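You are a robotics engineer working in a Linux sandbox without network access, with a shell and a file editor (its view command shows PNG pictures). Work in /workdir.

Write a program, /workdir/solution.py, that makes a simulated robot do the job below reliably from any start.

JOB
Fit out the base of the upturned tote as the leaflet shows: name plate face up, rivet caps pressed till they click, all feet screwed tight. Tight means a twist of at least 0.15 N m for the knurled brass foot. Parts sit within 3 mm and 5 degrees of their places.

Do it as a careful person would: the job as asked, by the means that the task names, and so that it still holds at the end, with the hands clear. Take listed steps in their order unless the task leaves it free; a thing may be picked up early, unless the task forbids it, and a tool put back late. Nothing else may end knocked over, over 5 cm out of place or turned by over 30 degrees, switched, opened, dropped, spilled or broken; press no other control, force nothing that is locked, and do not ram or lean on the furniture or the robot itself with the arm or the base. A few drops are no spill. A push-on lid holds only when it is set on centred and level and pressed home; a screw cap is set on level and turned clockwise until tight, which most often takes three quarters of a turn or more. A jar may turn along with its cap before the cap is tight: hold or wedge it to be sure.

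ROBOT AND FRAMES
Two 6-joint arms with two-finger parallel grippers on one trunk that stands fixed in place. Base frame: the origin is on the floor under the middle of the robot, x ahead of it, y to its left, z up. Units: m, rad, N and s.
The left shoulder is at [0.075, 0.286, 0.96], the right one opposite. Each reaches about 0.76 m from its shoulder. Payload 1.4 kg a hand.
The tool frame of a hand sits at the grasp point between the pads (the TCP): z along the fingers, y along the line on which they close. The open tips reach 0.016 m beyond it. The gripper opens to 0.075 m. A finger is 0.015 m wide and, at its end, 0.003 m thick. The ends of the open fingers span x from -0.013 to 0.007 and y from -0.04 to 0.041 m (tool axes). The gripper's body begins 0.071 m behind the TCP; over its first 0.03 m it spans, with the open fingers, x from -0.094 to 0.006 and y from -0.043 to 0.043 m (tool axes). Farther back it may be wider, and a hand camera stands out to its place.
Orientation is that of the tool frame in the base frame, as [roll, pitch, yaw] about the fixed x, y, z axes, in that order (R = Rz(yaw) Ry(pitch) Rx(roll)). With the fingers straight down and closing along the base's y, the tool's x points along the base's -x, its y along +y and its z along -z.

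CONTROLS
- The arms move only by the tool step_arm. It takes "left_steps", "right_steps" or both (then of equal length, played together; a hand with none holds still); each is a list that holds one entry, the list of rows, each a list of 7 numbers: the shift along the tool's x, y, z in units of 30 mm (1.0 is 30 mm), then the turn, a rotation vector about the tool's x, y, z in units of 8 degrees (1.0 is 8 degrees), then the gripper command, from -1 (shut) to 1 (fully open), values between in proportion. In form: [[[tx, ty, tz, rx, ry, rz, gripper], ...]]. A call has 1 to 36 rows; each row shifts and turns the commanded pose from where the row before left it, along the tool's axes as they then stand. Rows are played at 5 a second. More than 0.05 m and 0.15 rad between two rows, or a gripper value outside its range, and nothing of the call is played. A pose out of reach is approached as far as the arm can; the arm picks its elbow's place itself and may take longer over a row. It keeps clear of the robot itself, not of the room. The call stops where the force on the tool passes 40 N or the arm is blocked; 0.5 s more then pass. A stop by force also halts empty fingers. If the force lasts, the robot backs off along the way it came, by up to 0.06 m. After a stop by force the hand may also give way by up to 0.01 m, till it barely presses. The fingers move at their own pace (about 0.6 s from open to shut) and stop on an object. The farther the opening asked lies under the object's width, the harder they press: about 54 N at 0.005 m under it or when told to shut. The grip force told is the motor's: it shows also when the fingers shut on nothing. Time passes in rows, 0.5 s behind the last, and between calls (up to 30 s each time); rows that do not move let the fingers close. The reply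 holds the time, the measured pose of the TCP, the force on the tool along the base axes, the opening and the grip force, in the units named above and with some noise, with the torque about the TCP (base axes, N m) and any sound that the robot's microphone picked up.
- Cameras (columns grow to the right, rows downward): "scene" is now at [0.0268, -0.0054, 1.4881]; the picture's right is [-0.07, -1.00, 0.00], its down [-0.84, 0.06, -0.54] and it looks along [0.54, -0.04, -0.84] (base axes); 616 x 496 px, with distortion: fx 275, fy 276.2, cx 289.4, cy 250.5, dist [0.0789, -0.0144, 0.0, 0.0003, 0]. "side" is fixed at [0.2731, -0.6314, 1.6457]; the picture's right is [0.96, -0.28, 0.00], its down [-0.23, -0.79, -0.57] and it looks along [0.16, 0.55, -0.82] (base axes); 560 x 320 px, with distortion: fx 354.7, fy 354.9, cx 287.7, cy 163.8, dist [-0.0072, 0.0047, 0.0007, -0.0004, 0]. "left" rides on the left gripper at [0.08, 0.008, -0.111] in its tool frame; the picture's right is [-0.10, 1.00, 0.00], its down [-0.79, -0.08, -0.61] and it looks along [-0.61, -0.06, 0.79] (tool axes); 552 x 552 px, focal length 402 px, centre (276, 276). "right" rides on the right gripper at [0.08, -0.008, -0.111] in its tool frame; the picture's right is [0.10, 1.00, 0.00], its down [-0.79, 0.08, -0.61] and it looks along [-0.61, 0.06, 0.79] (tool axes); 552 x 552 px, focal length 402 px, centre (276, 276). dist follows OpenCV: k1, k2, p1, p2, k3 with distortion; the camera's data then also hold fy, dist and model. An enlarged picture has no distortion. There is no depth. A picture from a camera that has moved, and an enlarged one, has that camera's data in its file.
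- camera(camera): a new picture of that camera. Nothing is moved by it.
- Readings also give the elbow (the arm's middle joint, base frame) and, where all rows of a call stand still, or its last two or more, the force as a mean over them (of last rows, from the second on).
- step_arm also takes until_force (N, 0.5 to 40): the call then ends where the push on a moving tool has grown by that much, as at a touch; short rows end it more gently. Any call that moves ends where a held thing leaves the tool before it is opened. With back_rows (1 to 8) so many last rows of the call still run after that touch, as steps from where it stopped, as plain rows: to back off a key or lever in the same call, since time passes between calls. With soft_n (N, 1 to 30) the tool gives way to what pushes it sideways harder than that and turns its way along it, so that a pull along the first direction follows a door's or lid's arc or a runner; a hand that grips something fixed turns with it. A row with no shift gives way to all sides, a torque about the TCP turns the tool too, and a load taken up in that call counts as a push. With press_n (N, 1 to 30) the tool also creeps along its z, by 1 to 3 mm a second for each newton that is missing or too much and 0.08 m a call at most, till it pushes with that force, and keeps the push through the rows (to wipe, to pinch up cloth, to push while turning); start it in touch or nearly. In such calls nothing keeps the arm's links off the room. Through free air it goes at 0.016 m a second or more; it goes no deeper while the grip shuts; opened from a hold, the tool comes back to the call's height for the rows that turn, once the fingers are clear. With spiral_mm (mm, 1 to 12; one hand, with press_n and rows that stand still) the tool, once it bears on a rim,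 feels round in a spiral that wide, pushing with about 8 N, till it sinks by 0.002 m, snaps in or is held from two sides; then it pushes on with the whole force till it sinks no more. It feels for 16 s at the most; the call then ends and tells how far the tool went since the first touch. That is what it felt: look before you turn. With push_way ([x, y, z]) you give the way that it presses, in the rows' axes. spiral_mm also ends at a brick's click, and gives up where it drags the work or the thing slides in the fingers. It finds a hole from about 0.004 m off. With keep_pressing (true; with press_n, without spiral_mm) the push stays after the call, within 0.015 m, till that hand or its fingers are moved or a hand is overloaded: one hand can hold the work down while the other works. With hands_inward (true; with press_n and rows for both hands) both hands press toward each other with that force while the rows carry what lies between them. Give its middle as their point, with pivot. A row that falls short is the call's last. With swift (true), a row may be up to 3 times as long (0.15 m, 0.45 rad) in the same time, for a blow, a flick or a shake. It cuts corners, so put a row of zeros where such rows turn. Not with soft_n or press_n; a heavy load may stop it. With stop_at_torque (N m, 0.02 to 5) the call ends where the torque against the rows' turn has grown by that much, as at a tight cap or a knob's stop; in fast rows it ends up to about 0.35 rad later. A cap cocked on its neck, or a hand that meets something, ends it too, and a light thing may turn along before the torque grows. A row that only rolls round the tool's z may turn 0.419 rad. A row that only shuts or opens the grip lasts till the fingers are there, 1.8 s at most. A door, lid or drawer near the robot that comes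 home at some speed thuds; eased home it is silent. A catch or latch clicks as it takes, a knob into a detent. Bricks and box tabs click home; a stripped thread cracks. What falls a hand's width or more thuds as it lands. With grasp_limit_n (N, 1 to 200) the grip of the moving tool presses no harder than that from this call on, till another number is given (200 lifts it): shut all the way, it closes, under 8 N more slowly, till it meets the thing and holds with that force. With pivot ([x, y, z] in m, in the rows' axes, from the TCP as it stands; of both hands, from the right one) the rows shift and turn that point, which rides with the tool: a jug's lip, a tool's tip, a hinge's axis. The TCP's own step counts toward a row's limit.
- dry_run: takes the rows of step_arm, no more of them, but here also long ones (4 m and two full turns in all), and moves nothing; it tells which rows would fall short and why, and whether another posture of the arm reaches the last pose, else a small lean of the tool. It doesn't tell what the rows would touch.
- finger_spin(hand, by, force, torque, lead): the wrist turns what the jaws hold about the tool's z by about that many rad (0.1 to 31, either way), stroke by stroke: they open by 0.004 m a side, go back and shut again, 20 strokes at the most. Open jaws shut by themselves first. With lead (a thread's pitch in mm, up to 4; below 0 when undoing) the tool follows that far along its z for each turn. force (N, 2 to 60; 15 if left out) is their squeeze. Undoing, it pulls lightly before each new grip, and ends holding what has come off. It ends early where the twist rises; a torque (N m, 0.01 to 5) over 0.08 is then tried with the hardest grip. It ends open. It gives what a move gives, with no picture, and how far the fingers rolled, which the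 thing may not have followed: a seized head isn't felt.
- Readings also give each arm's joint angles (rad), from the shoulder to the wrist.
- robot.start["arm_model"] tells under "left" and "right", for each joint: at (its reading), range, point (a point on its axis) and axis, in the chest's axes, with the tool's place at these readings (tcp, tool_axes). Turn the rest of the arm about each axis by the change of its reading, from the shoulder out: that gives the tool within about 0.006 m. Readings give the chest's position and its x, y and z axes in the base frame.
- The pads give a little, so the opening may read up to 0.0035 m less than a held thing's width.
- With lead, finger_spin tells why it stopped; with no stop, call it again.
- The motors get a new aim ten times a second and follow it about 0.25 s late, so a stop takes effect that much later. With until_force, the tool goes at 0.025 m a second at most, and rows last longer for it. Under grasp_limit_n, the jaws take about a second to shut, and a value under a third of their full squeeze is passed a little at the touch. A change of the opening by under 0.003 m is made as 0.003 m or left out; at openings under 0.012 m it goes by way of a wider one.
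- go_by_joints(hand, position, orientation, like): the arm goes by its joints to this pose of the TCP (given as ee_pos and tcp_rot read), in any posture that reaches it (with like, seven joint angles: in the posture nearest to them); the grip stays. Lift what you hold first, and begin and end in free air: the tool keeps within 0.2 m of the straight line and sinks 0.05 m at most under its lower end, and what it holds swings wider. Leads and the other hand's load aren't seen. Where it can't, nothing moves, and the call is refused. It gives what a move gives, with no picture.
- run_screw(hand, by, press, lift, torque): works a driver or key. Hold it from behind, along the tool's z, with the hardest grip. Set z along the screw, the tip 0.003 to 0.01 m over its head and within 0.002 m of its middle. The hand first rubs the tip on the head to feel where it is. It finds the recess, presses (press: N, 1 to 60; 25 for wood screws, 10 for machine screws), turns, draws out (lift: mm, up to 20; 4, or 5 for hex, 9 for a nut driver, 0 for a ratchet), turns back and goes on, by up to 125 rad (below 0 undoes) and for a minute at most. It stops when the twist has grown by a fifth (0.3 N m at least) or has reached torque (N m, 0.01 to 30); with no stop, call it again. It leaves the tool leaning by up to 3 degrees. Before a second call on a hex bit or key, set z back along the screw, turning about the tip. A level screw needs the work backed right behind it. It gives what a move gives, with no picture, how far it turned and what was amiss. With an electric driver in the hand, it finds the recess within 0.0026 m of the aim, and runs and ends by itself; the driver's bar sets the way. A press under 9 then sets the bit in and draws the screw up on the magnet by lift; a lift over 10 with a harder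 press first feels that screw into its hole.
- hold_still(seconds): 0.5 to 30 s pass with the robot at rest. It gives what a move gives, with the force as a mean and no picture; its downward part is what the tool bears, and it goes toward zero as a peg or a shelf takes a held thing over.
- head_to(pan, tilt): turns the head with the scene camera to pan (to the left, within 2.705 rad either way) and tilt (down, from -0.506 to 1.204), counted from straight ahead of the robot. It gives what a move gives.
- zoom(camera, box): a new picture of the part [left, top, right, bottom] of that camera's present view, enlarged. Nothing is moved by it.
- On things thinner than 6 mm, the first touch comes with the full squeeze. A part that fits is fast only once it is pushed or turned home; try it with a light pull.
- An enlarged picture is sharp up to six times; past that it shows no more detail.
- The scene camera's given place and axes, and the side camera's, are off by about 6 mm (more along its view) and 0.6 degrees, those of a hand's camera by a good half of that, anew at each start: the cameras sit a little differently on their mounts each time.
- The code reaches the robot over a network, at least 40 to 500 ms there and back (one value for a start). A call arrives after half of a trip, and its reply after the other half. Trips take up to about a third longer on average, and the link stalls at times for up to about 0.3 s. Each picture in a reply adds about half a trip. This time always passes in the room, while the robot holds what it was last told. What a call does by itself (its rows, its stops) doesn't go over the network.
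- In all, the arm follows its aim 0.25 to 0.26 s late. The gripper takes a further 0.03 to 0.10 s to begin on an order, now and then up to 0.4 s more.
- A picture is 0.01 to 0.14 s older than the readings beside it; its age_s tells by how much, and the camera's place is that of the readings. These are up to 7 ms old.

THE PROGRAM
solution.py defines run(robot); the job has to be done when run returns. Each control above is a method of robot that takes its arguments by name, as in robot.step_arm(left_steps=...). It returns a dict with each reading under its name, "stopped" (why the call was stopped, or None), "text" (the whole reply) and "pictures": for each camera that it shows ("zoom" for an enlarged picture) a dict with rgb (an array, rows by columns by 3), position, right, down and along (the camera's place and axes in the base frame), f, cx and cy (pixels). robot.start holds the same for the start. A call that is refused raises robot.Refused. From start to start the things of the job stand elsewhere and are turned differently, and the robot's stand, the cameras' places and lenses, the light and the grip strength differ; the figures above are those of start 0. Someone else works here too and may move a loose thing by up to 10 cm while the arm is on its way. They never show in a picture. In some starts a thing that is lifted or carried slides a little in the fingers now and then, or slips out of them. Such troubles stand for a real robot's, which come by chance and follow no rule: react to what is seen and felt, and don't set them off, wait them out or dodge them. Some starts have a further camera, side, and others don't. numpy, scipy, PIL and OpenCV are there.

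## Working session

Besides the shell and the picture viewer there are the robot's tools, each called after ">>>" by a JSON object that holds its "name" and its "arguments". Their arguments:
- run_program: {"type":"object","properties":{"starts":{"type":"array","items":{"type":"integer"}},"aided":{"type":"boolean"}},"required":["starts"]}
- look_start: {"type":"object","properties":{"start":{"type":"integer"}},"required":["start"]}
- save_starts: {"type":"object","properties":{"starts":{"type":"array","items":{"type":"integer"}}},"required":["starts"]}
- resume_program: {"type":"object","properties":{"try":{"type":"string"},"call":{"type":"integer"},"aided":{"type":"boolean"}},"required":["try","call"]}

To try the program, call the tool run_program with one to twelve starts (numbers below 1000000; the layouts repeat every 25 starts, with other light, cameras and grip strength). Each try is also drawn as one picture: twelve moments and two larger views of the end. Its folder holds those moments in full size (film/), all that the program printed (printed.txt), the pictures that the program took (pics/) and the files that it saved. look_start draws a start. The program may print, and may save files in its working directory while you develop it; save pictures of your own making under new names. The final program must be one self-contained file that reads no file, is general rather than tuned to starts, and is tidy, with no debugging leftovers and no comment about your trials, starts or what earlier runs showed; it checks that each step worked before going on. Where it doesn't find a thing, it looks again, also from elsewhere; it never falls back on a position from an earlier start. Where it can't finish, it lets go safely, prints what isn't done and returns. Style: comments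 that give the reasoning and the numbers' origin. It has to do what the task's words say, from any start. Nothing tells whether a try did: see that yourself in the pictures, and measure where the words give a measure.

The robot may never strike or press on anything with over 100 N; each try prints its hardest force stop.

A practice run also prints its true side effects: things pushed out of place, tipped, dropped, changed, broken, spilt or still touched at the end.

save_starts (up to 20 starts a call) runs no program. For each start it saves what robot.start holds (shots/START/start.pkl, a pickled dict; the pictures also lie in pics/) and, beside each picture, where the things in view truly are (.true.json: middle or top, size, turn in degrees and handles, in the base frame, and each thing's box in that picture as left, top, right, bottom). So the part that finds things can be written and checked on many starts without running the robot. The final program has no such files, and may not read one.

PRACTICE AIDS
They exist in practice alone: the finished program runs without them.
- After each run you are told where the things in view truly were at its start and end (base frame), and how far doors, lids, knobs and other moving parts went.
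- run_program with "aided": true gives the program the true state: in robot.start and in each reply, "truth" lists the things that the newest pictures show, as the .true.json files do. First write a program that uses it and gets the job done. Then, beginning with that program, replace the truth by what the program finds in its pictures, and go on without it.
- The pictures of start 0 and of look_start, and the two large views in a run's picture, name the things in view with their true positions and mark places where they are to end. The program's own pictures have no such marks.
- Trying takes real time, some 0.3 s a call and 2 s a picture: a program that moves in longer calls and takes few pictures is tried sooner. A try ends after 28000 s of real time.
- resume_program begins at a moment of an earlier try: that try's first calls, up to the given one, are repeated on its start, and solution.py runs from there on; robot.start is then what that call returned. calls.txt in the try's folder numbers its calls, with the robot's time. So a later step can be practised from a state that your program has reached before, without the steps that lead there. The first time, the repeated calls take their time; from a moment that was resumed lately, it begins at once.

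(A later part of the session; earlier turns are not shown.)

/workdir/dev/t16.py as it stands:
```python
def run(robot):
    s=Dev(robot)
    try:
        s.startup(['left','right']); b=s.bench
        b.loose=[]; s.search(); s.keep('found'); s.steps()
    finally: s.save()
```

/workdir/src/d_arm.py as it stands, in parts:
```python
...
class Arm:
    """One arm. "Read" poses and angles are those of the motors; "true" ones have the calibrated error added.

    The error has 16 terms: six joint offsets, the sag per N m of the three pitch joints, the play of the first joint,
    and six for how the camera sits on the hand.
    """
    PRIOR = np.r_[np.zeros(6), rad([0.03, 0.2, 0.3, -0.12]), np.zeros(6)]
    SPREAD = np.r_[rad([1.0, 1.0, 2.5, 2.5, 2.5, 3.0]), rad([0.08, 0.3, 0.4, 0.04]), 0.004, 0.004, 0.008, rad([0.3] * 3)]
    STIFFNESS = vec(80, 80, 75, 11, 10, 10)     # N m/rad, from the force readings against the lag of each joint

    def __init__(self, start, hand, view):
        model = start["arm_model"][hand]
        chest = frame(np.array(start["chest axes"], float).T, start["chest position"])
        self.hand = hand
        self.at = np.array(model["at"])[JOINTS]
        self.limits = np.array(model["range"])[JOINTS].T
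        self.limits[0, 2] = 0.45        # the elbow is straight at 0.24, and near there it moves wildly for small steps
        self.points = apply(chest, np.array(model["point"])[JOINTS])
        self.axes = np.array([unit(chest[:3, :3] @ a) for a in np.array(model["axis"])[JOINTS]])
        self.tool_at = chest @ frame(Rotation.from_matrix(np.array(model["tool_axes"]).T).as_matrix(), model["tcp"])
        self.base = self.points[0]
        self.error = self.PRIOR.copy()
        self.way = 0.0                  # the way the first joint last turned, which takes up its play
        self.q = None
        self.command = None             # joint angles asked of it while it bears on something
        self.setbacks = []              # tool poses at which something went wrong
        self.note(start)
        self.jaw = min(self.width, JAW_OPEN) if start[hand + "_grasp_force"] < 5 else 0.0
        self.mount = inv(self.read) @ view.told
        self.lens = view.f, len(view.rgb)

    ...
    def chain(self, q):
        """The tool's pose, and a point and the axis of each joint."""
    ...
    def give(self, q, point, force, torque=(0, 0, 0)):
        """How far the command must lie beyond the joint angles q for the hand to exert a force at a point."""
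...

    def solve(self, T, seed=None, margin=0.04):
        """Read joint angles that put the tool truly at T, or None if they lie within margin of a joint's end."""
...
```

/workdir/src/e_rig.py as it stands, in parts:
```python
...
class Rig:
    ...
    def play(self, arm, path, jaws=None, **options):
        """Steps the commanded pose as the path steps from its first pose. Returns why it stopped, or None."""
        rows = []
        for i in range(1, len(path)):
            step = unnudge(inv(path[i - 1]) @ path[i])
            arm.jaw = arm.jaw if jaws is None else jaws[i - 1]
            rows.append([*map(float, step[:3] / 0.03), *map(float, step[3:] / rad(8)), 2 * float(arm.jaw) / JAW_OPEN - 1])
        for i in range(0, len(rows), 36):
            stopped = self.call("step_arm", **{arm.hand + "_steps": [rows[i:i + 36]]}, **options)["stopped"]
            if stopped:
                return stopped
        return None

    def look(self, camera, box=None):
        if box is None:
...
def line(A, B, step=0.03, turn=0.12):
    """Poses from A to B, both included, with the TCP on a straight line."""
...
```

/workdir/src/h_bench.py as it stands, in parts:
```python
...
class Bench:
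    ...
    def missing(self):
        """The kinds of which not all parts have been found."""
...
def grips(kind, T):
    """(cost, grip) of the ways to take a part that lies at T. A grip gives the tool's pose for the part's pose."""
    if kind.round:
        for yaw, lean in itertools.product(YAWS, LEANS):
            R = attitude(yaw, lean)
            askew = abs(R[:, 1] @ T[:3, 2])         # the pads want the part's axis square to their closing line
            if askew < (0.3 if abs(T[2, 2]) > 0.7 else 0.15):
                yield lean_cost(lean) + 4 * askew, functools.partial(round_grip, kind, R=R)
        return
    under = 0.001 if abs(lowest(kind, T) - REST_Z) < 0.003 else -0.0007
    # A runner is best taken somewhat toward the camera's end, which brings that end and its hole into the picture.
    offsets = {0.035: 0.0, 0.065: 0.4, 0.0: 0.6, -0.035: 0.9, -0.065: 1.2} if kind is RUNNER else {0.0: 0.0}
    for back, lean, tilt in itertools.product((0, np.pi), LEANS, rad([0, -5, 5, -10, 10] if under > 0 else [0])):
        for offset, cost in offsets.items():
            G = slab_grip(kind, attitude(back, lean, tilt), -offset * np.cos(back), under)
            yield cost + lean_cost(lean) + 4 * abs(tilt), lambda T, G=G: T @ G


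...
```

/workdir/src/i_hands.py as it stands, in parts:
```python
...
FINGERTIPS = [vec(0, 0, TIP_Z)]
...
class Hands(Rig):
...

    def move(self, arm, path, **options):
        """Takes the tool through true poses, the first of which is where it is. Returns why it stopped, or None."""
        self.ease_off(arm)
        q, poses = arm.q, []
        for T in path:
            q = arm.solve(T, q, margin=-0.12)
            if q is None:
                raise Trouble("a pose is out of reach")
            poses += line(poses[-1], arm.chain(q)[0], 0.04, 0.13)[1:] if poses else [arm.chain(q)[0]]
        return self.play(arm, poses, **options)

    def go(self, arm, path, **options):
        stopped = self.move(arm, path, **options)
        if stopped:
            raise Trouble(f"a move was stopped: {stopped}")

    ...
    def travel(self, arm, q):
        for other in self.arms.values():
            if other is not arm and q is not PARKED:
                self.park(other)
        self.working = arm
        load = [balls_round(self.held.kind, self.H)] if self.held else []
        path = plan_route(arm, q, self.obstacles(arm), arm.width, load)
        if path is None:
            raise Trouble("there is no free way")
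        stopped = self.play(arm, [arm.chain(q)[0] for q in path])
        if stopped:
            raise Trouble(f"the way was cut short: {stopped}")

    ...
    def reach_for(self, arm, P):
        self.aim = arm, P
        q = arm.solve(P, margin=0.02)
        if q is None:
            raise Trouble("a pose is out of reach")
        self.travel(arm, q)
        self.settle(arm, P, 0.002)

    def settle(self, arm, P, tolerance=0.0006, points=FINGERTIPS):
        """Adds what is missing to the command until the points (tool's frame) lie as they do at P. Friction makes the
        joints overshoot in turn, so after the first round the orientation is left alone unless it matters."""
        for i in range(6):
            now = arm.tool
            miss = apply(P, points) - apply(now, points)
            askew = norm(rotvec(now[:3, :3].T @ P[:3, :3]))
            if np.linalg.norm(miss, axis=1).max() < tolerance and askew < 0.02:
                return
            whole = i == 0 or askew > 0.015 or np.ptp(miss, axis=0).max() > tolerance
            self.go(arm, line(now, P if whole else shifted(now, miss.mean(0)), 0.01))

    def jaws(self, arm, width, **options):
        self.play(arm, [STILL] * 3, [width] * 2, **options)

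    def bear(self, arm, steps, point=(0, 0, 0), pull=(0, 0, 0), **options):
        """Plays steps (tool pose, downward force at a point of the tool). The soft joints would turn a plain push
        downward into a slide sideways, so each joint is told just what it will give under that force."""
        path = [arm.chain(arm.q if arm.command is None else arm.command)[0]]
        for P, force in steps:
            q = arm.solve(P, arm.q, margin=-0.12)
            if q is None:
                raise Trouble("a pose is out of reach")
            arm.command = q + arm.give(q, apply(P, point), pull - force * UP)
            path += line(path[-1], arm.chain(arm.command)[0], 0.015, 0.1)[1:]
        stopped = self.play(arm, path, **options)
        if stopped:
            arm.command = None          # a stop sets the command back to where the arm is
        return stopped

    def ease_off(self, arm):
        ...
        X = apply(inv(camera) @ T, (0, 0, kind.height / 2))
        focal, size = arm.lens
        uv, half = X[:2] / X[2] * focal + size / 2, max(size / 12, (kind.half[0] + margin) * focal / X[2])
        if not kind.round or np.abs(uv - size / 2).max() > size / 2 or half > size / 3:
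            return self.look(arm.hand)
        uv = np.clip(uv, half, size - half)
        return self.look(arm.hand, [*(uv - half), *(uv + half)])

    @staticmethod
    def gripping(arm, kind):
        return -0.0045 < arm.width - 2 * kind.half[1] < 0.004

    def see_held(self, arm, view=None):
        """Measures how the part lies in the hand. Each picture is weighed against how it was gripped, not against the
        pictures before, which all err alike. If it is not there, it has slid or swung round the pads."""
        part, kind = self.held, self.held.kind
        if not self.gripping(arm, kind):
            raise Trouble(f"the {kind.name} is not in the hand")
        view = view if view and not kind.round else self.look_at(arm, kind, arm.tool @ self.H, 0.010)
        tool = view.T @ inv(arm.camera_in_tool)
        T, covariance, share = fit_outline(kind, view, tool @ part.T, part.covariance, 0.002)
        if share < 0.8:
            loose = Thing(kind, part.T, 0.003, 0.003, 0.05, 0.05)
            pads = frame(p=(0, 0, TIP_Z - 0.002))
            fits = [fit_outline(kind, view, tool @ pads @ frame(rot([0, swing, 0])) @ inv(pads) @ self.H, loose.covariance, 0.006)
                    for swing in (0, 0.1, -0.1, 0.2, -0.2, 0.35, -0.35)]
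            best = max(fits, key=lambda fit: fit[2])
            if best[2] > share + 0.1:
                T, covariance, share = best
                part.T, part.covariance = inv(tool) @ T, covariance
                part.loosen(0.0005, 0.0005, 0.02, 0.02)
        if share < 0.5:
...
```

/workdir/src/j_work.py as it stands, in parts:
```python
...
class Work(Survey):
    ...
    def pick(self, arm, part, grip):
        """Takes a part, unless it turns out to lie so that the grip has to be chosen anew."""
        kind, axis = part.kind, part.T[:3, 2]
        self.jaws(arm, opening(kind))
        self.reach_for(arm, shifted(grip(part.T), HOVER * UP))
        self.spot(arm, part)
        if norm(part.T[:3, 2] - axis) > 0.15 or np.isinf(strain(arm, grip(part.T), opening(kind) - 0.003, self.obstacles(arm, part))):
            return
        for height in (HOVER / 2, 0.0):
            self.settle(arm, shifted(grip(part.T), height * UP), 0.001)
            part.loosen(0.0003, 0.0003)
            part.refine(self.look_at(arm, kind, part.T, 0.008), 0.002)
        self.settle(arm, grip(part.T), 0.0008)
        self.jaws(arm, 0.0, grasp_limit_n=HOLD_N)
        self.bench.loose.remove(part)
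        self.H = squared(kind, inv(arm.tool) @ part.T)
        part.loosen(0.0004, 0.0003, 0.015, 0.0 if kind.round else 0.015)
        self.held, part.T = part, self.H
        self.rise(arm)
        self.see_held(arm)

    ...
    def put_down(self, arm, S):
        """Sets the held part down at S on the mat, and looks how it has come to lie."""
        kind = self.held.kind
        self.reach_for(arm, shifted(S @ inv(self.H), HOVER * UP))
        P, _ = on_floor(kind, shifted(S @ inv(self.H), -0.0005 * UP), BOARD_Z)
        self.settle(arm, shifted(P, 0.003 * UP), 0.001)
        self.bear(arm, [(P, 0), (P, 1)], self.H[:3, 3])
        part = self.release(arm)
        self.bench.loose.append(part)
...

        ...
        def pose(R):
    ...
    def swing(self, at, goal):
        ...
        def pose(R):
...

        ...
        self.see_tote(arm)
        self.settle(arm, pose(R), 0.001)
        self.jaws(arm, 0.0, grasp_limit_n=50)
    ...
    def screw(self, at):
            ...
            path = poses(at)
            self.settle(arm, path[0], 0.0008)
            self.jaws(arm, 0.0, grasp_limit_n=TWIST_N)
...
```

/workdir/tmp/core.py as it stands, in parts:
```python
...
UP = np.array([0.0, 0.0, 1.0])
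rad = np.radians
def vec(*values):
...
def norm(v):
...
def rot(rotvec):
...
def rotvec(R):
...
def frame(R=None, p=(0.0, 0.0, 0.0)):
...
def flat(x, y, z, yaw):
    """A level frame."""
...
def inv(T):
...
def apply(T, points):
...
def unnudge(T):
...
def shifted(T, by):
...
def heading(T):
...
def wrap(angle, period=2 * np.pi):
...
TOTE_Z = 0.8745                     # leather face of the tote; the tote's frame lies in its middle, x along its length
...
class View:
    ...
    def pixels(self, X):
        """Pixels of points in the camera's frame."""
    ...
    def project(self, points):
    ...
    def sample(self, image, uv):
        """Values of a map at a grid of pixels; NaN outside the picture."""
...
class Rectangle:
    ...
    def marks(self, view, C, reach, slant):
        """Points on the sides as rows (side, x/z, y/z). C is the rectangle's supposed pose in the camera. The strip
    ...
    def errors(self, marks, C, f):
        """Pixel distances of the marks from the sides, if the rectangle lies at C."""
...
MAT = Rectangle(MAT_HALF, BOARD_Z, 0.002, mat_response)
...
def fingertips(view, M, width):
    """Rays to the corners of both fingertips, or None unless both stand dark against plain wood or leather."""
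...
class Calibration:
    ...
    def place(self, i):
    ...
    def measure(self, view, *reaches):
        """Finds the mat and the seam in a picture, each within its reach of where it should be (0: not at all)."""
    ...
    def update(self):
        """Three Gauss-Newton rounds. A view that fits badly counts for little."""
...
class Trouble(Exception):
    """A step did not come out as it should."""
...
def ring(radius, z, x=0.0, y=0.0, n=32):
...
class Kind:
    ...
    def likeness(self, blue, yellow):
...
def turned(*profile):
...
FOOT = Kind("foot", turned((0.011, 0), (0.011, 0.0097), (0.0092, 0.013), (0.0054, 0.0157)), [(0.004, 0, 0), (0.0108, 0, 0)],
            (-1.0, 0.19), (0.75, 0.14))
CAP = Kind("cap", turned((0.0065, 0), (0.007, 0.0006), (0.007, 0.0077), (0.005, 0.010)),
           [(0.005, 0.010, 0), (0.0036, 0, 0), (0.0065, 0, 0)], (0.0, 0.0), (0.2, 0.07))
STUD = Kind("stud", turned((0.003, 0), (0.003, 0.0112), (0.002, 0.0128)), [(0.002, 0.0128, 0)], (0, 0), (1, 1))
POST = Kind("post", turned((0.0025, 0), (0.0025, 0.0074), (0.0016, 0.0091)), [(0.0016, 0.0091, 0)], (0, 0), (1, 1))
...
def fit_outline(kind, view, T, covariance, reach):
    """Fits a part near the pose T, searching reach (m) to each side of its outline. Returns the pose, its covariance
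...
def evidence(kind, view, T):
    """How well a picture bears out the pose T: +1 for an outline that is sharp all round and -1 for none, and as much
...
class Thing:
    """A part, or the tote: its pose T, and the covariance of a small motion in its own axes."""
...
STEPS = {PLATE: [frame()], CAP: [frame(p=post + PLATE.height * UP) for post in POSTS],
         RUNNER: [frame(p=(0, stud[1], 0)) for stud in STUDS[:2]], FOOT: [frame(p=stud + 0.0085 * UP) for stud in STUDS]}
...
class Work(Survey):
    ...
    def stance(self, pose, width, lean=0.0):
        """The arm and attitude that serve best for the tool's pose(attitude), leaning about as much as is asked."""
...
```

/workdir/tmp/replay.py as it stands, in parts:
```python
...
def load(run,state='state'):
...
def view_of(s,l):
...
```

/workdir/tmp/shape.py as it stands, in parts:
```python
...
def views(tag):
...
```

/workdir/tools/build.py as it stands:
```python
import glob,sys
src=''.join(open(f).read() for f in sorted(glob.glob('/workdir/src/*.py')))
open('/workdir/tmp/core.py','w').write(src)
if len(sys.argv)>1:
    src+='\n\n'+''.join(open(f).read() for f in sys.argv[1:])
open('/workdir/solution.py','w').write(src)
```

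View /workdir/tmp/o.png

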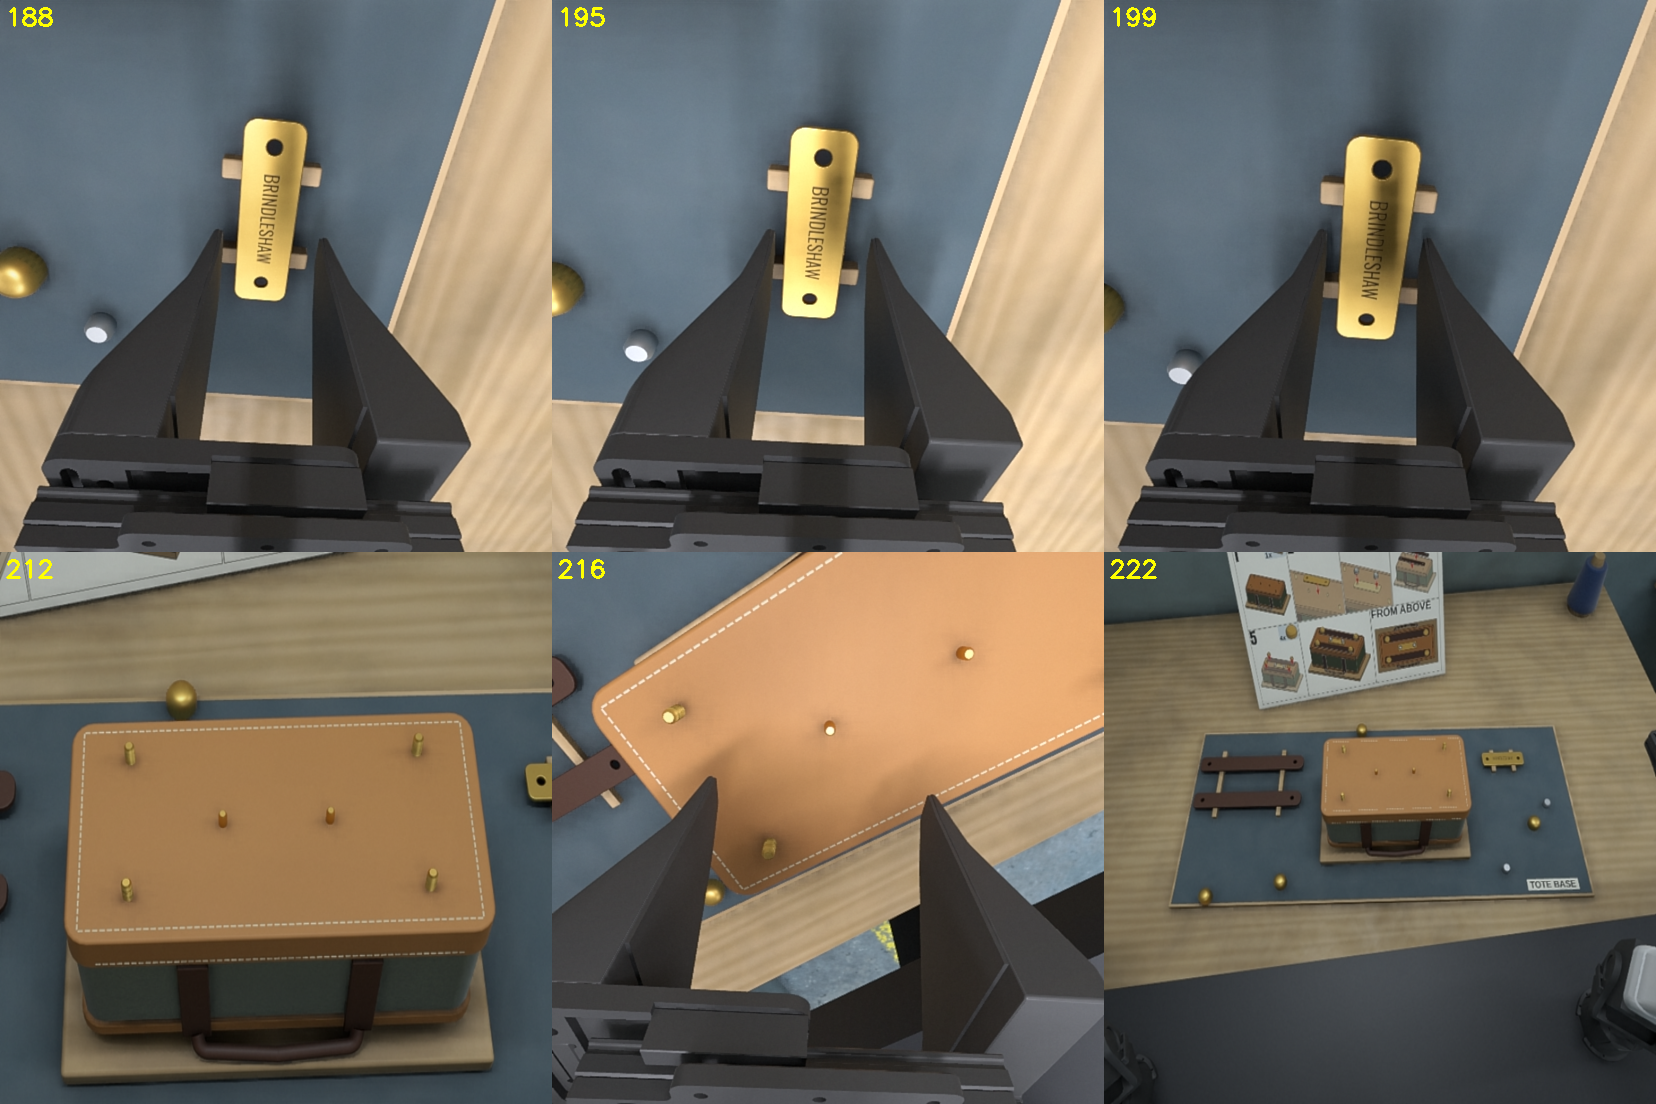

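```bash
cd /workdir && cat > tmp/pres1.py <<'E'
import sys; sys.path.insert(0,'tmp')
from replay import *
rows=[]
for run in sys.argv[1:]:
    s,L=load(run)
    for i,l in enumerate(L[:-1]):
        if l['cam']=='scene' or l['box'] is not None or l['H'] is not None or L[i+1]['tote'] is None or l['n']<110: continue
        T=L[i+1]['tote']; bag=[t for t in l['truth'] if 'bag' in t['name']]
        if not bag: continue
        v=view_of(s,l); B=flat(*bag[0]['centre'][:2],TOTE_Z,heading(T)+wrap(rad(bag[0]['yaw'])-heading(T),np.pi))
        for kind,pin in ((CAP,POST),(FOOT,STUD)):
            for seat in STEPS[kind]:
                p=(T@seat)[:3,3]; uv=v.project(p+0.008*UP); d=norm(p-v.T[:3,3])
                if d>0.24 or np.abs(uv-276).max()>240 or v.hidden[int(uv[1]),int(uv[0])]: continue
                on=any(kind.name in t['name'] and norm((apply(inv(B),t['centre'])-seat[:3,3])[:2])<0.005 and t['centre'][2]>0.87 for t in l['truth'])
                if np.random.rand()>(0.25 if on else 0.5): continue
                part=Thing(kind,T@seat,0.0005,0.003,0.03,0); TT,_,share=fit_outline(kind,v,part.T,part.covariance,0.004)
                ev=evidence(kind,v,TT)
                P=Thing(pin,T@frame(p=seat[:3,3]*(1,1,0)),0.0007,0.001,0.005,0); _,_,ps=fit_outline(pin,v,P.T,P.covariance,0.002)
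                pts=apply(TT,np.vstack([ring(kind.half[0]*0.72,kind.band)])); u=v.project(pts)[None]
                ok=v.sample(v.hidden.astype(np.float32),u)==0
                bl,ye=v.sample(v.blue,u)[ok],v.sample(v.yellow,u)[ok]
                rows.append((kind.name,on,share,ev,ps,np.median(bl),np.median(ye),kind.likeness(bl,ye).mean(),d,run,l['n']))
pickle.dump(rows,open('tmp/pres.pkl','wb'))
for k in ('cap','foot'):
    for on in (True,False):
        A=np.array([r[2:9] for r in rows if r[0]==k and r[1]==on],float)
        print(k,on,len(A)); print(np.nanpercentile(A,(0,3,10,50,90,97,100),axis=0).T.round(2))
E
python3 tools/build.py dev/common.py dev/t16.py; time python3 tmp/pres1.py 036_start6 036_start7
```

```text
cap True 20
[[ 0.76  0.77  0.82  0.86  0.92  0.96  1.  ]
 [ 0.01  0.11  0.19  0.85  0.98  1.04  1.12]
 [ 0.17  0.26  0.35  0.62  0.86  0.87  0.88]
 [-0.12 -0.1  -0.07 -0.01  0.03  0.03  0.03]
 [-0.03 -0.02 -0.02 -0.01 -0.01 -0.   -0.  ]
 [ 0.69  0.69  0.72  0.91  0.98  0.98  0.98]
 [ 0.13  0.14  0.14  0.17  0.2   0.21  0.21]]
cap False 7
[[ 0.11  0.11  0.12  0.26  0.45  0.48  0.49]
 [-1.38 -1.36 -1.32 -1.12 -0.54 -0.51 -0.49]
 [ 0.5   0.5   0.51  0.64  0.86  0.96  1.  ]
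 [-0.9  -0.89 -0.86 -0.73 -0.59 -0.55 -0.53]
 [-0.02 -0.02 -0.01  0.15  0.17  0.17  0.17]
 [ 0.    0.    0.    0.    0.01  0.01  0.01]
 [ 0.15  0.15  0.16  0.17  0.21  0.23  0.23]]
foot True 17
[[ 0.9   0.9   0.91  0.96  1.    1.    1.  ]
 [ 0.2   0.3   0.46  0.66  0.75  0.82  0.89]
 [ 0.53  0.6   0.69  0.79  0.82  0.83  0.83]
 [-0.94 -0.93 -0.91 -0.88 -0.86 -0.85 -0.85]
 [ 0.16  0.16  0.16  0.16  0.17  0.17  0.17]
 [ 0.99  0.99  0.99  0.99  0.99  0.99  1.  ]
 [ 0.13  0.13  0.13  0.15  0.16  0.19  0.2 ]]
foot False 23
[[ 0.    0.    0.03  0.31  0.63  0.73  0.73]
 [-0.98 -0.98 -0.97 -0.8  -0.44 -0.4  -0.39]
 [ 0.68  0.69  0.72  0.99  1.    1.    1.  ]
 [-0.79 -0.78 -0.73 -0.66 -0.29 -0.24 -0.18]
 [-0.11 -0.11 -0.1  -0.02  0.    0.    0.01]
 [ 0.04  0.05  0.11  0.23  0.29  0.31  0.31]
 [ 0.1   0.11  0.14  0.17  0.21  0.22  0.24]]
real	0m3.368s
user	0m3.016s
sys	0m0.513s
```

```bash
cd /workdir && cat tmp/rec1.py; cat tmp/sim1.py; head -5 runs/036_start7/printed.txt; ls tmp | tr '\n' ' '
```

```text
import sys; sys.path.insert(0,'tmp')
from replay import *
import glob,os
def draw(kind,view,T,img=None,col=(0,255,0),k=1):
    img=cv2.resize(view.rgb[...,::-1],None,fx=k,fy=k,interpolation=cv2.INTER_CUBIC) if img is None else img
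    C=inv(view.T)@T
    for u,v in np.clip((view.pixels(apply(C,outline(kind,view,C)[0]))+0.5)*k-0.5,-1e4,1e4): cv2.circle(img,(int(u*16),int(v*16)),20,col,-1,cv2.LINE_AA,4)
    return img
def cases(runs):
    for run in runs:
        s,L=load(run)
        for l in L:
            if l['cam']=='scene' or l['box'] is None: continue
            v=view_of(s,l); best=None
            for t in l['truth']:
                kind={'rivet cap':CAP,'knurled brass foot':FOOT}.get(t['name'])
                if not kind: continue
                p=apply(s.d['off'],t['centre']); d=norm(v.project(p)-np.array(v.light.shape)/2)
                if d<170 and (best is None or d<best[0]): best=(d,kind,p,t)
            if best: yield run,s,l,v,*best[1:]
if __name__=='__main__':
    ims=[]; rng=np.random.default_rng(0)
    for run,s,l,v,kind,p,t in cases([os.path.basename(r) for r in sorted(glob.glob('runs/029_*'))]):
        e,th=s.bench.recognise(kind,v,frame(p=p)); res=[]
        for k in range(5):
            a=k*2*np.pi/5; e2,t2=s.bench.recognise(kind,v,frame(p=th.middle+0.010*vec(np.cos(a),np.sin(a),0))); res.append((round(e2,2),round(np.degrees(t2.tilt))))
        print(run,l['n'],kind.name,t['tilt'],'->',round(e,2),round(np.degrees(th.tilt)),res)
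        if kind is FOOT:
            c=(v.project(th.middle)).astype(int)
            f=lambda img:cv2.copyMakeBorder(img,400,400,400,400,0)[c[1]+400-140:c[1]+400+140,c[0]+400-140:c[0]+400+140]
            ims.append(f(v.rgb[...,::-1].copy()))
    ims+=[ims[0]*0]*(-len(ims)%6)
    cv2.imwrite('tmp/m.jpg',np.vstack([np.hstack(ims[i:i+6]) for i in range(0,len(ims),6)]))
import sys; sys.path.insert(0,'tmp')
from offl import *
import core
class Fake:
    def __init__(s,start): s.start=start
class Sim(Job):
    def note(s,*w):
        if w[0] in ('room','aside','places'): print('  ',*w)
    def pick(s,arm,part,grip):
        s.working=arm; s.H=squared(part.kind,inv(grip(part.T))@part.T); s.held=part; s.bench.loose.remove(part)
    def put_down(s,arm,S):
        part,s.held=s.held,None; part.T=tipped(part.kind,S); s.bench.loose.append(part); print('   put at',part.T[:2,3])
    def walk_tote(s,goal): s.bench.tote.T=goal
def full_truth(n):
    TT=truth(n)
    import os,re
    extra=json.load(open('tmp/extra.json')) if os.path.exists('tmp/extra.json') else {}
    return TT+extra.get(str(n),[])
def make(n):
    s=Sim(Fake(pickle.load(open(f'shots/{n}/start.pkl','rb')))); TT=full_truth(n); b=s.bench=bench_of(TT)
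    b.board[2,3]=BOARD_Z
    for p in b.loose:
        if p.kind.round:
            t=min([t for t in TT if p.kind.name in t['name']],key=lambda t:norm(np.array(t['centre'][:2])-p.T[:2,3]))
            if t['tilt']>170: p.T=p.T@frame(rot([np.pi,0,0]),(0,0,p.kind.height))
            elif t['tilt']>10:
                d=np.sign(t['centre'][0]-b.board[0,3]); p.T=frame(rot([0,d*rad(t['tilt']),0]),t['centre'])@frame(p=(0,0,-p.kind.height/2))
    return s
def tipped(kind,S):
    z=S[:3,2]; t=np.arccos(z[2]); goal=0 if t<rad(45) else np.pi if t>rad(125) else rad(92)
    ax=np.cross(UP,z); R=rot(unit(ax)*(goal-t))@S[:3,:3] if norm(ax)>1e-6 else S[:3,:3]
    T=frame(R,S[:3,3]); return shifted(T,(BOARD_Z-lowest(kind,T))*UP)
def play(s,log=print):
    b=s.bench; worst=0
    for kind,seats in STEPS.items():
        for seat in s.hardest_first(seats):
            out=[]; t0=time.time()
            if not any(p.kind is kind for p in b.loose): log('  ',kind.name,'unknown'); continue
            for leg in range(6):
                try: arm,part,grip=s.choose(kind,seat)
                except Trouble as e: out.append('NO GRIP'); worst=np.inf; break
                P=grip(part.T); H=squared(kind,inv(P)@part.T); c0=strain(arm,P,opening(kind),s.obstacles(arm,part))
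                b.loose.remove(part); cost,(to,S)=s.plan(part,seat).going_on(arm,H)
                out.append(f"{arm.hand[0]} {part.T[:2,3].round(2)} tilt {np.degrees(part.tilt):.0f} grip {c0:.1f} lean {np.degrees(lean_in_hand(H)):.0f} {'seat' if to else 'DOWN'} {cost:.1f}")
                if S is None: worst=np.inf; break
                if to:
                    b.fitted.append((kind,seat))
                    if kind is FOOT:
                        c=min((stroke(a,frame(p=(b.tote.T@seat)[:3,3]),s.obstacles(a,seat)) for a in s.arms.values()),key=lambda w:w[0])
                        out.append('NO STROKE' if np.isinf(c[0]) else f'stroke {c[0]:.1f} lean {np.degrees(c[1]):.0f} by {np.degrees(c[2]-c[3]):.0f}')
                    break
                part.T=tipped(kind,S) if kind.round else S; b.loose.append(part)
            log('  ',kind.name,f'{time.time()-t0:.0f}s',' | '.join(out))
if __name__=='__main__':
    for n in map(int,sys.argv[1:]):
        print('layout',n); s=make(n)
        t0=time.time(); s.make_room(); print('   room time',round(time.time()-t0))
        play(s); sys.stdout.flush()
left misfit 23.5
right misfit 30.2
58 off [0.0018 0.0006 0.    ] -0.005591272681598535
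kept state at call 58
66 inspect plate right 0.77 [431.0, -268.0, 757.0] 0
006_start10.pkl 006_start6.pkl 006_start7.pkl a.png b.png ba.py c.png cal.py cal2.py cal3.py cal_10.pkl cal_6.pkl cal_7.pkl chk.py chk2.py chk3.py chk4.py chk5.py chk6.py col.py core.py db1.py db2.py extra.json find1.py find2.py fit1.py fr.png fr1.py fr2.py fr3.py fr4.py hand.py ins1.py ins2.py ins3.py l1.py lay.py m.jpg mat.py mat2.py o.png o1.txt o2.txt offl.py pk.py pl1.py pl2.py plot.py pres.pkl pres1.py q.py qz.py r1.py rec1.py replay.py rt1.py shape.py sim1.py st1.py study.py study2.py study3.py v1.py v2.py vis0.py ws.py ws2.py 
```

```bash
cd /workdir && cat > tmp/cal4.py <<'E'
import sys; sys.path.insert(0,'tmp')
from replay import *
run=sys.argv[1]; s,L=load(run); c=s.calibration; ims=[]
for l in L:
    if l['n']>58: break
    v=view_of(s,l)
    if l['cam']=='scene': c.measure(v,*((0.006,0) if len(c.views)<2 else (0,0.004))) if l['box'] is not None else c.views.append(v) or setattr(v,'fits',[]); continue
    c.measure(v,0.006,0.004); a=s.arms[l['cam']]
    rays=fingertips(v,inv(a.camera_in_tool),l['width'])
    if rays is not None: c.tips.append((a,l['width'],rays))
    v.l=l
c.update(); k=0
for v in c.views:
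    for f in v.fits:
        d=unnudge(inv(v.T)@c.place(f[0])@inv(f[1]))
        print(v.l['n'] if hasattr(v,'l') else 'scene',v.stance and v.stance[0].hand,'target',f[0],'sides',f[3],'misfit',round(c.misfits[k],1),(d*1000).round(1),v.stance and v.stance[2], v.l['way'] if hasattr(v,'l') else '',v.l['pic'].get('age_s') if hasattr(v,'l') else ''); k+=1
print('tips',np.round(c.misfits[k:],1))
for h,a in s.arms.items(): print(h,np.degrees(a.error[:10]),a.error[10:13]*1000,np.degrees(a.error[13:]),'\n was',np.degrees(s.d['err'][h][:10]))
E
python3 tmp/cal4.py 036_start7
```

```text
scene None target 0 sides 4 misfit 26.4 [  0.6 -12.8   3.6 -15.1   0.2  -2.4] None  
scene None target 1 sides 4 misfit 5.2 [-1.5  3.7  0.1  4.   1.5 -1.5] None  
10 left target 0 sides 3 misfit 5.6 [ 1.3 -0.9 -0.1 -7.4  0.9 -4.5] [-0.201  0.091  1.702  1.26   1.307 -1.335] 1.0 0.035
13 left target 0 sides 3 misfit 1.7 [ 1.  -1.   0.2 -0.3 -0.1 -2.2] [ 0.745 -0.593  2.232  1.18   1.852  0.733] 0.04507034144862698 0.041
17 left target 0 sides 3 misfit 7.6 [-3.9  0.7  2.7  5.8  5.7  2. ] [ 0.977  0.693  0.827  1.325  1.55  -0.093] 1.0 0.022
17 left target 1 sides 3 misfit 1.9 [-0.9 -0.4  0.   1.7  2.1  0.9] [ 0.977  0.693  0.827  1.325  1.55  -0.093] 1.0 0.022
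20 left target 0 sides 2 misfit 2.6 [-0.1 -0.3 -0.3  1.1 -2.   3. ] [ 0.942  0.068  1.95   0.492  1.477 -0.131] -1.0 0.033
20 left target 1 sides 3 misfit 3.8 [ 0.  -0.8 -0.1  2.2 -2.   4.4] [ 0.942  0.068  1.95   0.492  1.477 -0.131] -1.0 0.033
23 left target 0 sides 2 misfit 3.6 [-0.6  0.8 -0.1  1.5  0.4 -4.2] [0.358 0.702 1.26  1.194 2.004 1.665] -1.0 0.027
26 left target 0 sides 1 misfit 3.1 [-0.4  0.2 -0.3 -5.4 -1.6  0.5] [ 0.681  0.075  1.581  0.836  1.506 -0.093] 1.0 0.032
26 left target 1 sides 3 misfit 4.4 [ 0.5  1.6 -0.2 -2.  -0.5  1.9] [ 0.681  0.075  1.581  0.836  1.506 -0.093] 1.0 0.032
29 left target 0 sides 2 misfit 1.5 [ 0.6 -0.2  0.2 -2.4  2.5  0.7] [0.632 0.546 1.223 1.299 1.368 1.726] -1.0 0.02
29 left target 1 sides 4 misfit 3.7 [ 0.8  0.1 -0.8 -4.4  0.4  0.3] [0.632 0.546 1.223 1.299 1.368 1.726] -1.0 0.02
32 left target 0 sides 2 misfit 3.7 [-2.1 -0.5  2.2  3.8  2.6 -1.3] [ 0.759  0.176  1.435  1.213  1.288 -0.703] 1.0 0.042
32 left target 1 sides 3 misfit 2.9 [-0.9 -0.1  0.   5.4  1.4  0.9] [ 0.759  0.176  1.435  1.213  1.288 -0.703] 1.0 0.042
37 right target 0 sides 3 misfit 8.6 [-7.3 -0.3  1.9 -4.8 10.1  7.8] [-0.258  0.232  1.532  1.325  1.501 -1.23 ] 1.0 0.027
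40 right target 0 sides 3 misfit 6.3 [-4.3  3.9  2.7  8.4  8.4  2.1] [0.143 0.119 1.639 1.361 1.627 1.525] 1.0 0.048
43 right target 0 sides 3 misfit 4.5 [ 2.1  0.7  1.4 -0.  -2.5 -2.5] [ 0.962  0.773  1.152  0.51   1.33  -0.29 ] 1.0 0.041
46 right target 0 sides 3 misfit 3.7 [ 0.4 -1.3 -0.8 -2.7  3.  -0.3] [ 0.768 -0.367  2.121  0.777  1.639  0.113] -1.0 0.031
46 right target 1 sides 3 misfit 2.7 [-0.5 -0.4 -0.5  1.1  3.5 -0.5] [ 0.768 -0.367  2.121  0.777  1.639  0.113] -1.0 0.031
49 right target 0 sides 2 misfit 2.5 [-0.5 -1.  -0.6 -2.2 -2.5  0.1] [0.883 0.379 1.438 1.312 2.157 1.588] 1.0 0.046
49 right target 1 sides 4 misfit 1.6 [-0.1  0.3 -0.2  1.8 -1.1  0.8] [0.883 0.379 1.438 1.312 2.157 1.588] 1.0 0.046
52 right target 0 sides 1 misfit 1.0 [ 0.2  0.1 -0.3 -0.4  0.  -2.6] [0.442 0.356 1.375 1.29  1.583 0.044] -1.0 0.031
52 right target 1 sides 3 misfit 2.7 [ 0.7  1.4 -0.6  1.8 -3.8 -3.7] [0.442 0.356 1.375 1.29  1.583 0.044] -1.0 0.031
55 right target 0 sides 1 misfit 1.9 [ 0.3  1.  -0.2  2.1  0.9  1.1] [ 0.223  0.169  1.487  1.346  1.056 -1.332] -1.0 0.04
55 right target 1 sides 3 misfit 4.4 [-0.3  2.1 -0.6  6.9  0.3  1.4] [ 0.223  0.169  1.487  1.346  1.056 -1.332] -1.0 0.04
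58 right target 0 sides 2 misfit 0.7 [ 0.7 -0.4 -0.2 -1.4  0.6 -1.9] [ 0.216  0.077  1.59   1.218  1.407 -0.581] -0.5225351707243135 0.029
58 right target 1 sides 3 misfit 2.8 [-0.7  1.3  0.6  2.9  2.1 -0.8] [ 0.216  0.077  1.59   1.218  1.407 -0.581] -0.5225351707243135 0.029
tips [0.5 1.  0.5 0.8 0.4 0.8 0.3 0.8]
left [ 0.035  0.33  -1.615  0.383  0.871 -2.39   0.033  0.196  0.58  -0.114] [ 3.113  0.031 -3.874] [-0.201  0.42   0.563] 
 was [ 0.039  0.318 -1.575  0.378  0.874 -2.384  0.034  0.191  0.582 -0.114]
right [-0.892 -0.027 -1.546  1.076 -0.326  3.969  0.052  0.239  0.386 -0.107] [-2.654 -1.401 -9.09 ] [-0.339 -0.049 -0.128] 
 was [-0.887 -0.029 -1.571  1.076 -0.325  3.969  0.052  0.245  0.375 -0.107]
```

```bash
cd /workdir && cat >> tmp/cal4.py <<'E'
for v in c.views:
    if v.stance is None and v.fits and v.fits[0][0]==0:
        img=cv2.resize(v.rgb[...,::-1],None,fx=2.5,fy=2.5,interpolation=cv2.INTER_CUBIC)
        C=v.fits[0][1]; m=MAT.marks(v,C,0.002,0.004); print(np.bincount(m[:,0].astype(int)),np.round(MAT.errors(m,C,v.f),2))
        for C,col in ((v.fits[0][1],(0,255,0)),(inv(v.T)@c.place(0),(0,0,255))):
            for u in (v.pixels(apply(C,MAT.points[:,1:]))+.5)*2.5-.5: cv2.circle(img,(int(u[0]*16),int(u[1]*16)),16,col,-1,cv2.LINE_AA,4)
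        cv2.imwrite('tmp/o.png',img)
E
python3 tmp/cal4.py 036_start7 | tail -12
```

```text
58 right target 0 sides 2 misfit 0.7 [ 0.7 -0.4 -0.2 -1.4  0.6 -1.9] [ 0.216  0.077  1.59   1.218  1.407 -0.581] -0.5225351707243135 0.029
58 right target 1 sides 3 misfit 2.8 [-0.7  1.3  0.6  2.9  2.1 -0.8] [ 0.216  0.077  1.59   1.218  1.407 -0.581] -0.5225351707243135 0.029
tips [0.5 1.  0.5 0.8 0.4 0.8 0.3 0.8]
left [ 0.035  0.33  -1.615  0.383  0.871 -2.39   0.033  0.196  0.58  -0.114] [ 3.113  0.031 -3.874] [-0.201  0.42   0.563] 
 was [ 0.039  0.318 -1.575  0.378  0.874 -2.384  0.034  0.191  0.582 -0.114]
right [-0.892 -0.027 -1.546  1.076 -0.326  3.969  0.052  0.239  0.386 -0.107] [-2.654 -1.401 -9.09 ] [-0.339 -0.049 -0.128] 
 was [-0.887 -0.029 -1.571  1.076 -0.325  3.969  0.052  0.245  0.375 -0.107]
[39 59 23 20] [ 0.08  0.06  0.13  0.03  0.03  0.05  0.32 -0.04 -0.06 -0.09 -0.08 -0.11 -0.12 -0.16 -0.14 -0.05 -0.05 -0.14 -0.12 -0.03 -0.12 -0.19 -0.11 -0.03 -0.08 -0.13 -0.01 -0.03 -0.07 -0.05 -0.06 -0.06 -0.03
 -0.04 -0.04 -0.14 -0.16 -0.14 -0.13  0.96  0.91  0.52  0.71  1.04  0.24  0.93  1.18  0.53  0.85  1.21  0.67  0.44 -0.07 -0.27  0.02 -0.49  0.23  0.13  0.2   0.47  0.37 -0.18  0.11 -0.15  0.25  0.21
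  0.01 -0.22 -1.19 -0.08 -0.67 -0.62  0.15 -0.3  -0.3  -0.18 -0.26  0.24 -0.01 -0.33  0.14  0.24  0.31  0.32 -0.32 -0.11  0.55 -0.37 -0.01 -0.46  0.48  0.68  0.54  0.74  0.7   0.47  0.49  0.04  0.6
  0.52  0.55  0.35  0.37  0.35  0.22  0.08  0.09  0.02 -0.11 -0.13 -0.29 -0.29 -0.39 -0.47 -0.5  -0.6  -0.66 -0.71 -0.76 -0.94 -0.98 -0.41 -0.34 -0.23 -0.21 -0.08 -0.02 -0.06  0.04  0.11  0.12  0.31
  0.33 -0.    0.07  0.47  0.53  0.53  0.69  0.92  0.89]
```

View /workdir/tmp/o.png

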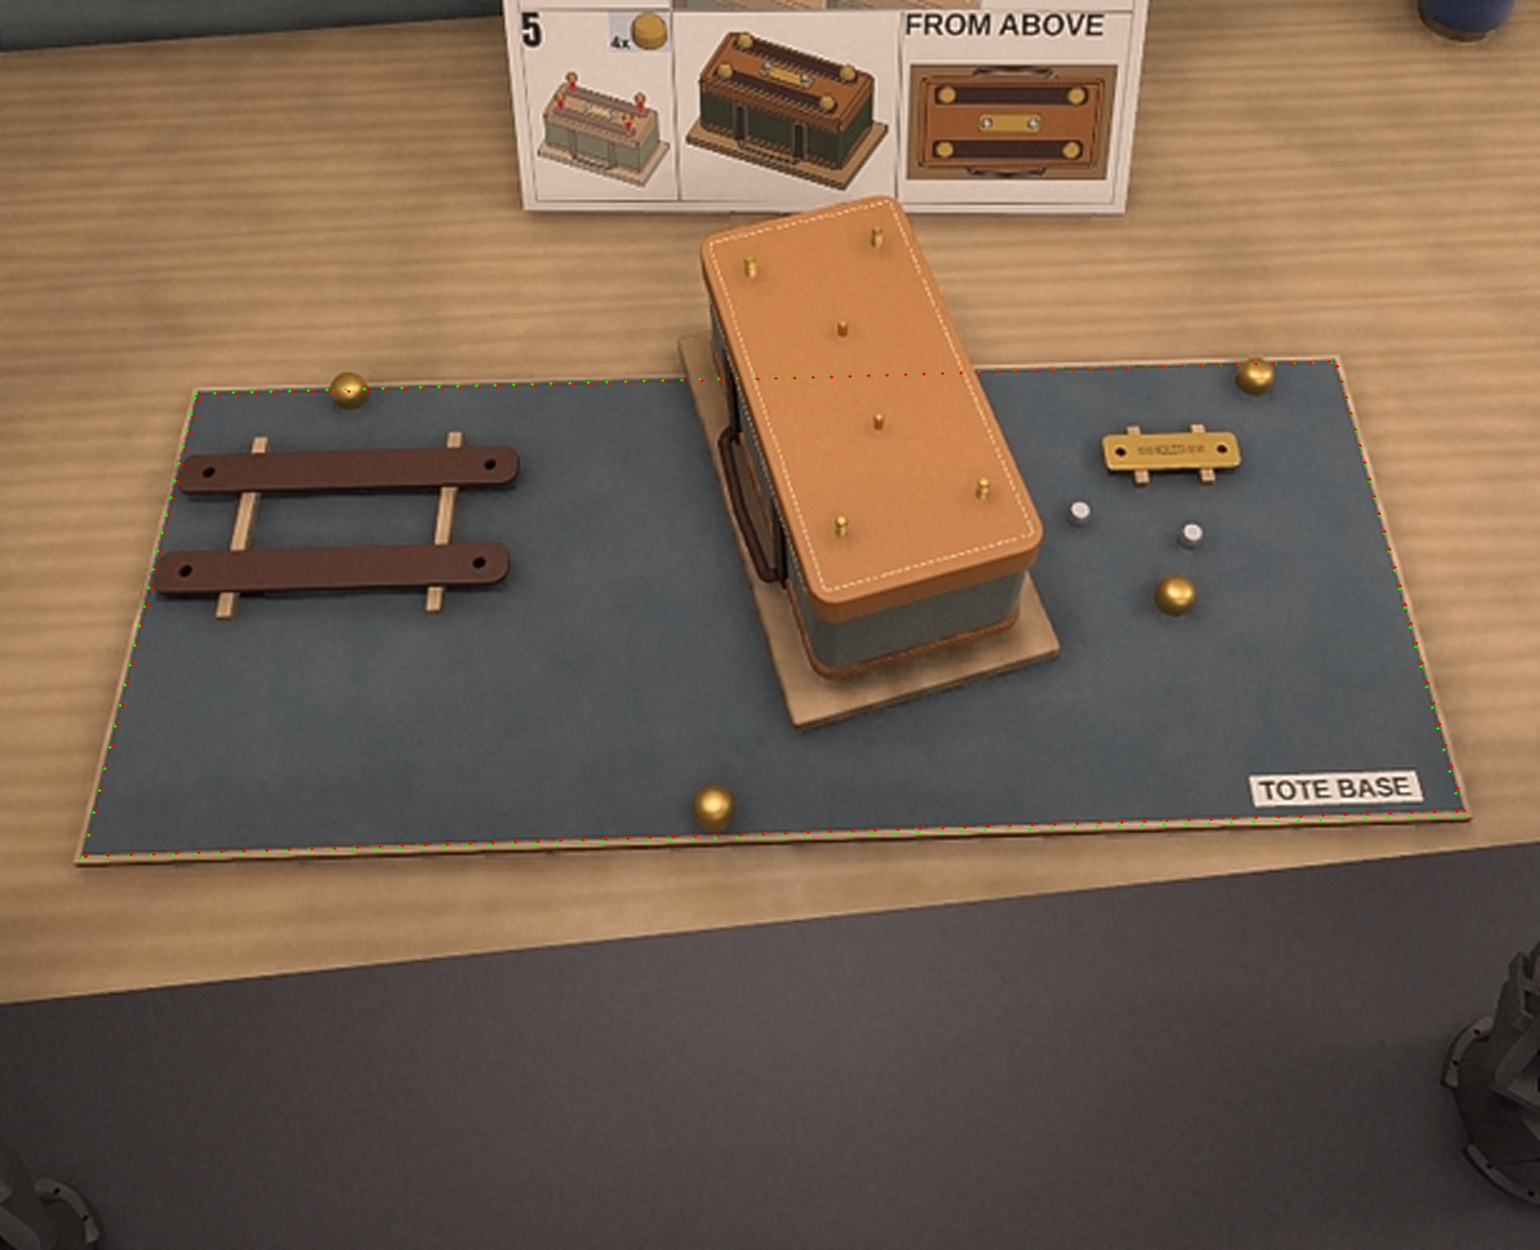

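```bash
cd /workdir && rm -rf src_bak2 && cp -r src src_bak2 && python3 - <<'E'
import re
def sub(f,a,b,n=1):
    p='/workdir/src/'+f; s=open(p).read(); assert s.count(a)>=1,(f,a); assert n!=1 or s.count(a)==1,(f,a,s.count(a)); open(p,'w').write(s.replace(a,b))
sub('d_arm.py','''against the lag of each joint

''','''against the lag of each joint
    FRICTION = vec(1.3, 7.3, 4.9, 3.2, 0.6, 2.5) / 1000     # rad by which each joint trails its command, from small steps

''')
sub('d_arm.py','''        self.setbacks = []''','''        self.lead = np.zeros(6)         # what is added to the command to make up for the friction
        self.setbacks = []''')
sub('e_rig.py','''            if stopped:
                return stopped
        return None

''','''            if stopped:                 # this sets the command back to where the arm is
                arm.command, arm.lead = None, np.zeros(6)
                return stopped
        return None

    def follow(self, arm, path, step=0.048, turn=0.145, **options):
        """Plays a path of joint angles. Each joint's command leads by its friction, the way that it has last turned."""
        poses = []
        for before, q in zip(path[:1] + path, path):
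            arm.lead = np.clip(arm.lead + 8 * (q - before), -arm.FRICTION, arm.FRICTION)
            P = arm.chain(q + arm.lead)[0]
            poses += line(poses[-1], P, step, turn)[1:] if poses else [P]
        return self.play(arm, poses, **options)

''')
sub('i_hands.py','''    def move(self, arm, path, **options):
        """Takes the tool through true poses, the first of which is where it is. Returns why it stopped, or None."""
        self.ease_off(arm)
        q, poses = arm.q, []
        for T in path:
            q = arm.solve(T, q, margin=-0.12)
            if q is None:
                raise Trouble("a pose is out of reach")
            poses += line(poses[-1], arm.chain(q)[0], 0.04, 0.13)[1:] if poses else [arm.chain(q)[0]]
        return self.play(arm, poses, **options)

    def go(self, arm, path, **options):
        stopped = self.move(arm, path, **options)
        if stopped:
''','''    @staticmethod
    def angles(arm, P, seed):
        q = arm.solve(P, seed, margin=-0.12)
        if q is None:
            raise Trouble("a pose is out of reach")
        return q

    def go(self, arm, path):
        """Takes the tool through true poses, the first of which is where it is."""
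        self.ease_off(arm)
        angles = [arm.q]
        for P in path:
            angles.append(self.angles(arm, P, angles[-1]))
        stopped = self.follow(arm, angles[1:])
        if stopped:
''')
sub('i_hands.py','''self.play(arm, [arm.chain(q)[0] for q in path])''','''self.follow(arm, path)''')
a=open('/workdir/src/i_hands.py').read(); i=a.index('    def settle('); j=a.index('    def jaws(')
open('/workdir/src/i_hands.py','w').write(a[:i]+'''    def settle(self, arm, P, level=0.001, height=0.0015, points=FINGERTIPS):
        """Adds what is missing to the command until the points (tool's frame) lie as they do at P, within tolerances for
        sideways and for height. Each move scatters by 0.5 mm, so the later rounds do not chase all that is missing."""
        for share in (1.0, 1.0, 0.7, 0.6, 0.6):
            now = arm.tool
            miss, turn = apply(P, points) - apply(now, points), rotvec(P[:3, :3] @ now[:3, :3].T)
            if np.linalg.norm(miss[:, :2], axis=1).max() < level and abs(miss[:, 2].mean()) < height and norm(turn) < 0.02:
                return
            self.go(arm, line(now, frame(rot(share * turn) @ now[:3, :3], now[:3, 3] + share * (P - now)[:3, 3]), 0.01))

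'''+a[j:])
sub('i_hands.py','self.settle(arm, P, 0.002)','self.settle(arm, P, 0.003, 0.004)')
sub('i_hands.py','''        path = [arm.chain(arm.q if arm.command is None else arm.command)[0]]
        for P, force in steps:
            q = arm.solve(P, arm.q, margin=-0.12)
            if q is None:
                raise Trouble("a pose is out of reach")
            arm.command = q + arm.give(q, apply(P, point), pull - force * UP)
            path += line(path[-1], arm.chain(arm.command)[0], 0.015, 0.1)[1:]
        stopped = self.play(arm, path, **options)
        if stopped:
            arm.command = None          # a stop sets the command back to where the arm is
        return stopped
''','''        path = [arm.q if arm.command is None else arm.command]
        for P, force in steps:
            q = self.angles(arm, P, arm.q)
            path.append(q + arm.give(q, apply(P, point), pull - force * UP))
        arm.command = path[-1]
        return self.follow(arm, path, 0.015, 0.1, **options)
''')
sub('j_work.py','''            self.settle(arm, shifted(grip(part.T), height * UP), 0.001)''','''            self.settle(arm, shifted(grip(part.T), height * UP), 0.002, 0.002)''')
sub('j_work.py','self.settle(arm, grip(part.T), 0.0008)','self.settle(arm, grip(part.T), 0.001, 0.001)')
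sub('j_work.py','self.settle(arm, shifted(P, 0.003 * UP), 0.001)','self.settle(arm, shifted(P, 0.003 * UP), 0.002)')
sub('j_work.py','self.settle(arm, pose(R), 0.001)','self.settle(arm, pose(R))')
sub('j_work.py','self.settle(arm, path[0], 0.0008)','self.settle(arm, path[0], 0.001, 0.0012)')
sub('h_bench.py','under = 0.001 if','under = 0.0025 if')
E
grep -n "self.move\|settle" src/*.py
```

```text
src/i_hands.py:71:        self.settle(arm, P, 0.003, 0.004)
src/i_hands.py:73:    def settle(self, arm, P, level=0.001, height=0.0015, points=FINGERTIPS):
src/j_work.py:35:            self.settle(arm, shifted(grip(part.T), height * UP), 0.002, 0.002)
src/j_work.py:38:        self.settle(arm, grip(part.T), 0.001, 0.001)
src/j_work.py:59:        self.settle(arm, shifted(P, 0.003 * UP), 0.002)
src/j_work.py:102:                self.settle(arm, self.pose_for(S, aims, level + 0.004), 0.0007, points)
src/j_work.py:169:        self.settle(arm, shifted(P, 0.004 * UP))
src/j_work.py:192:        self.settle(arm, pose(R))
src/j_work.py:239:            self.settle(arm, path[0], 0.001, 0.0012)
```

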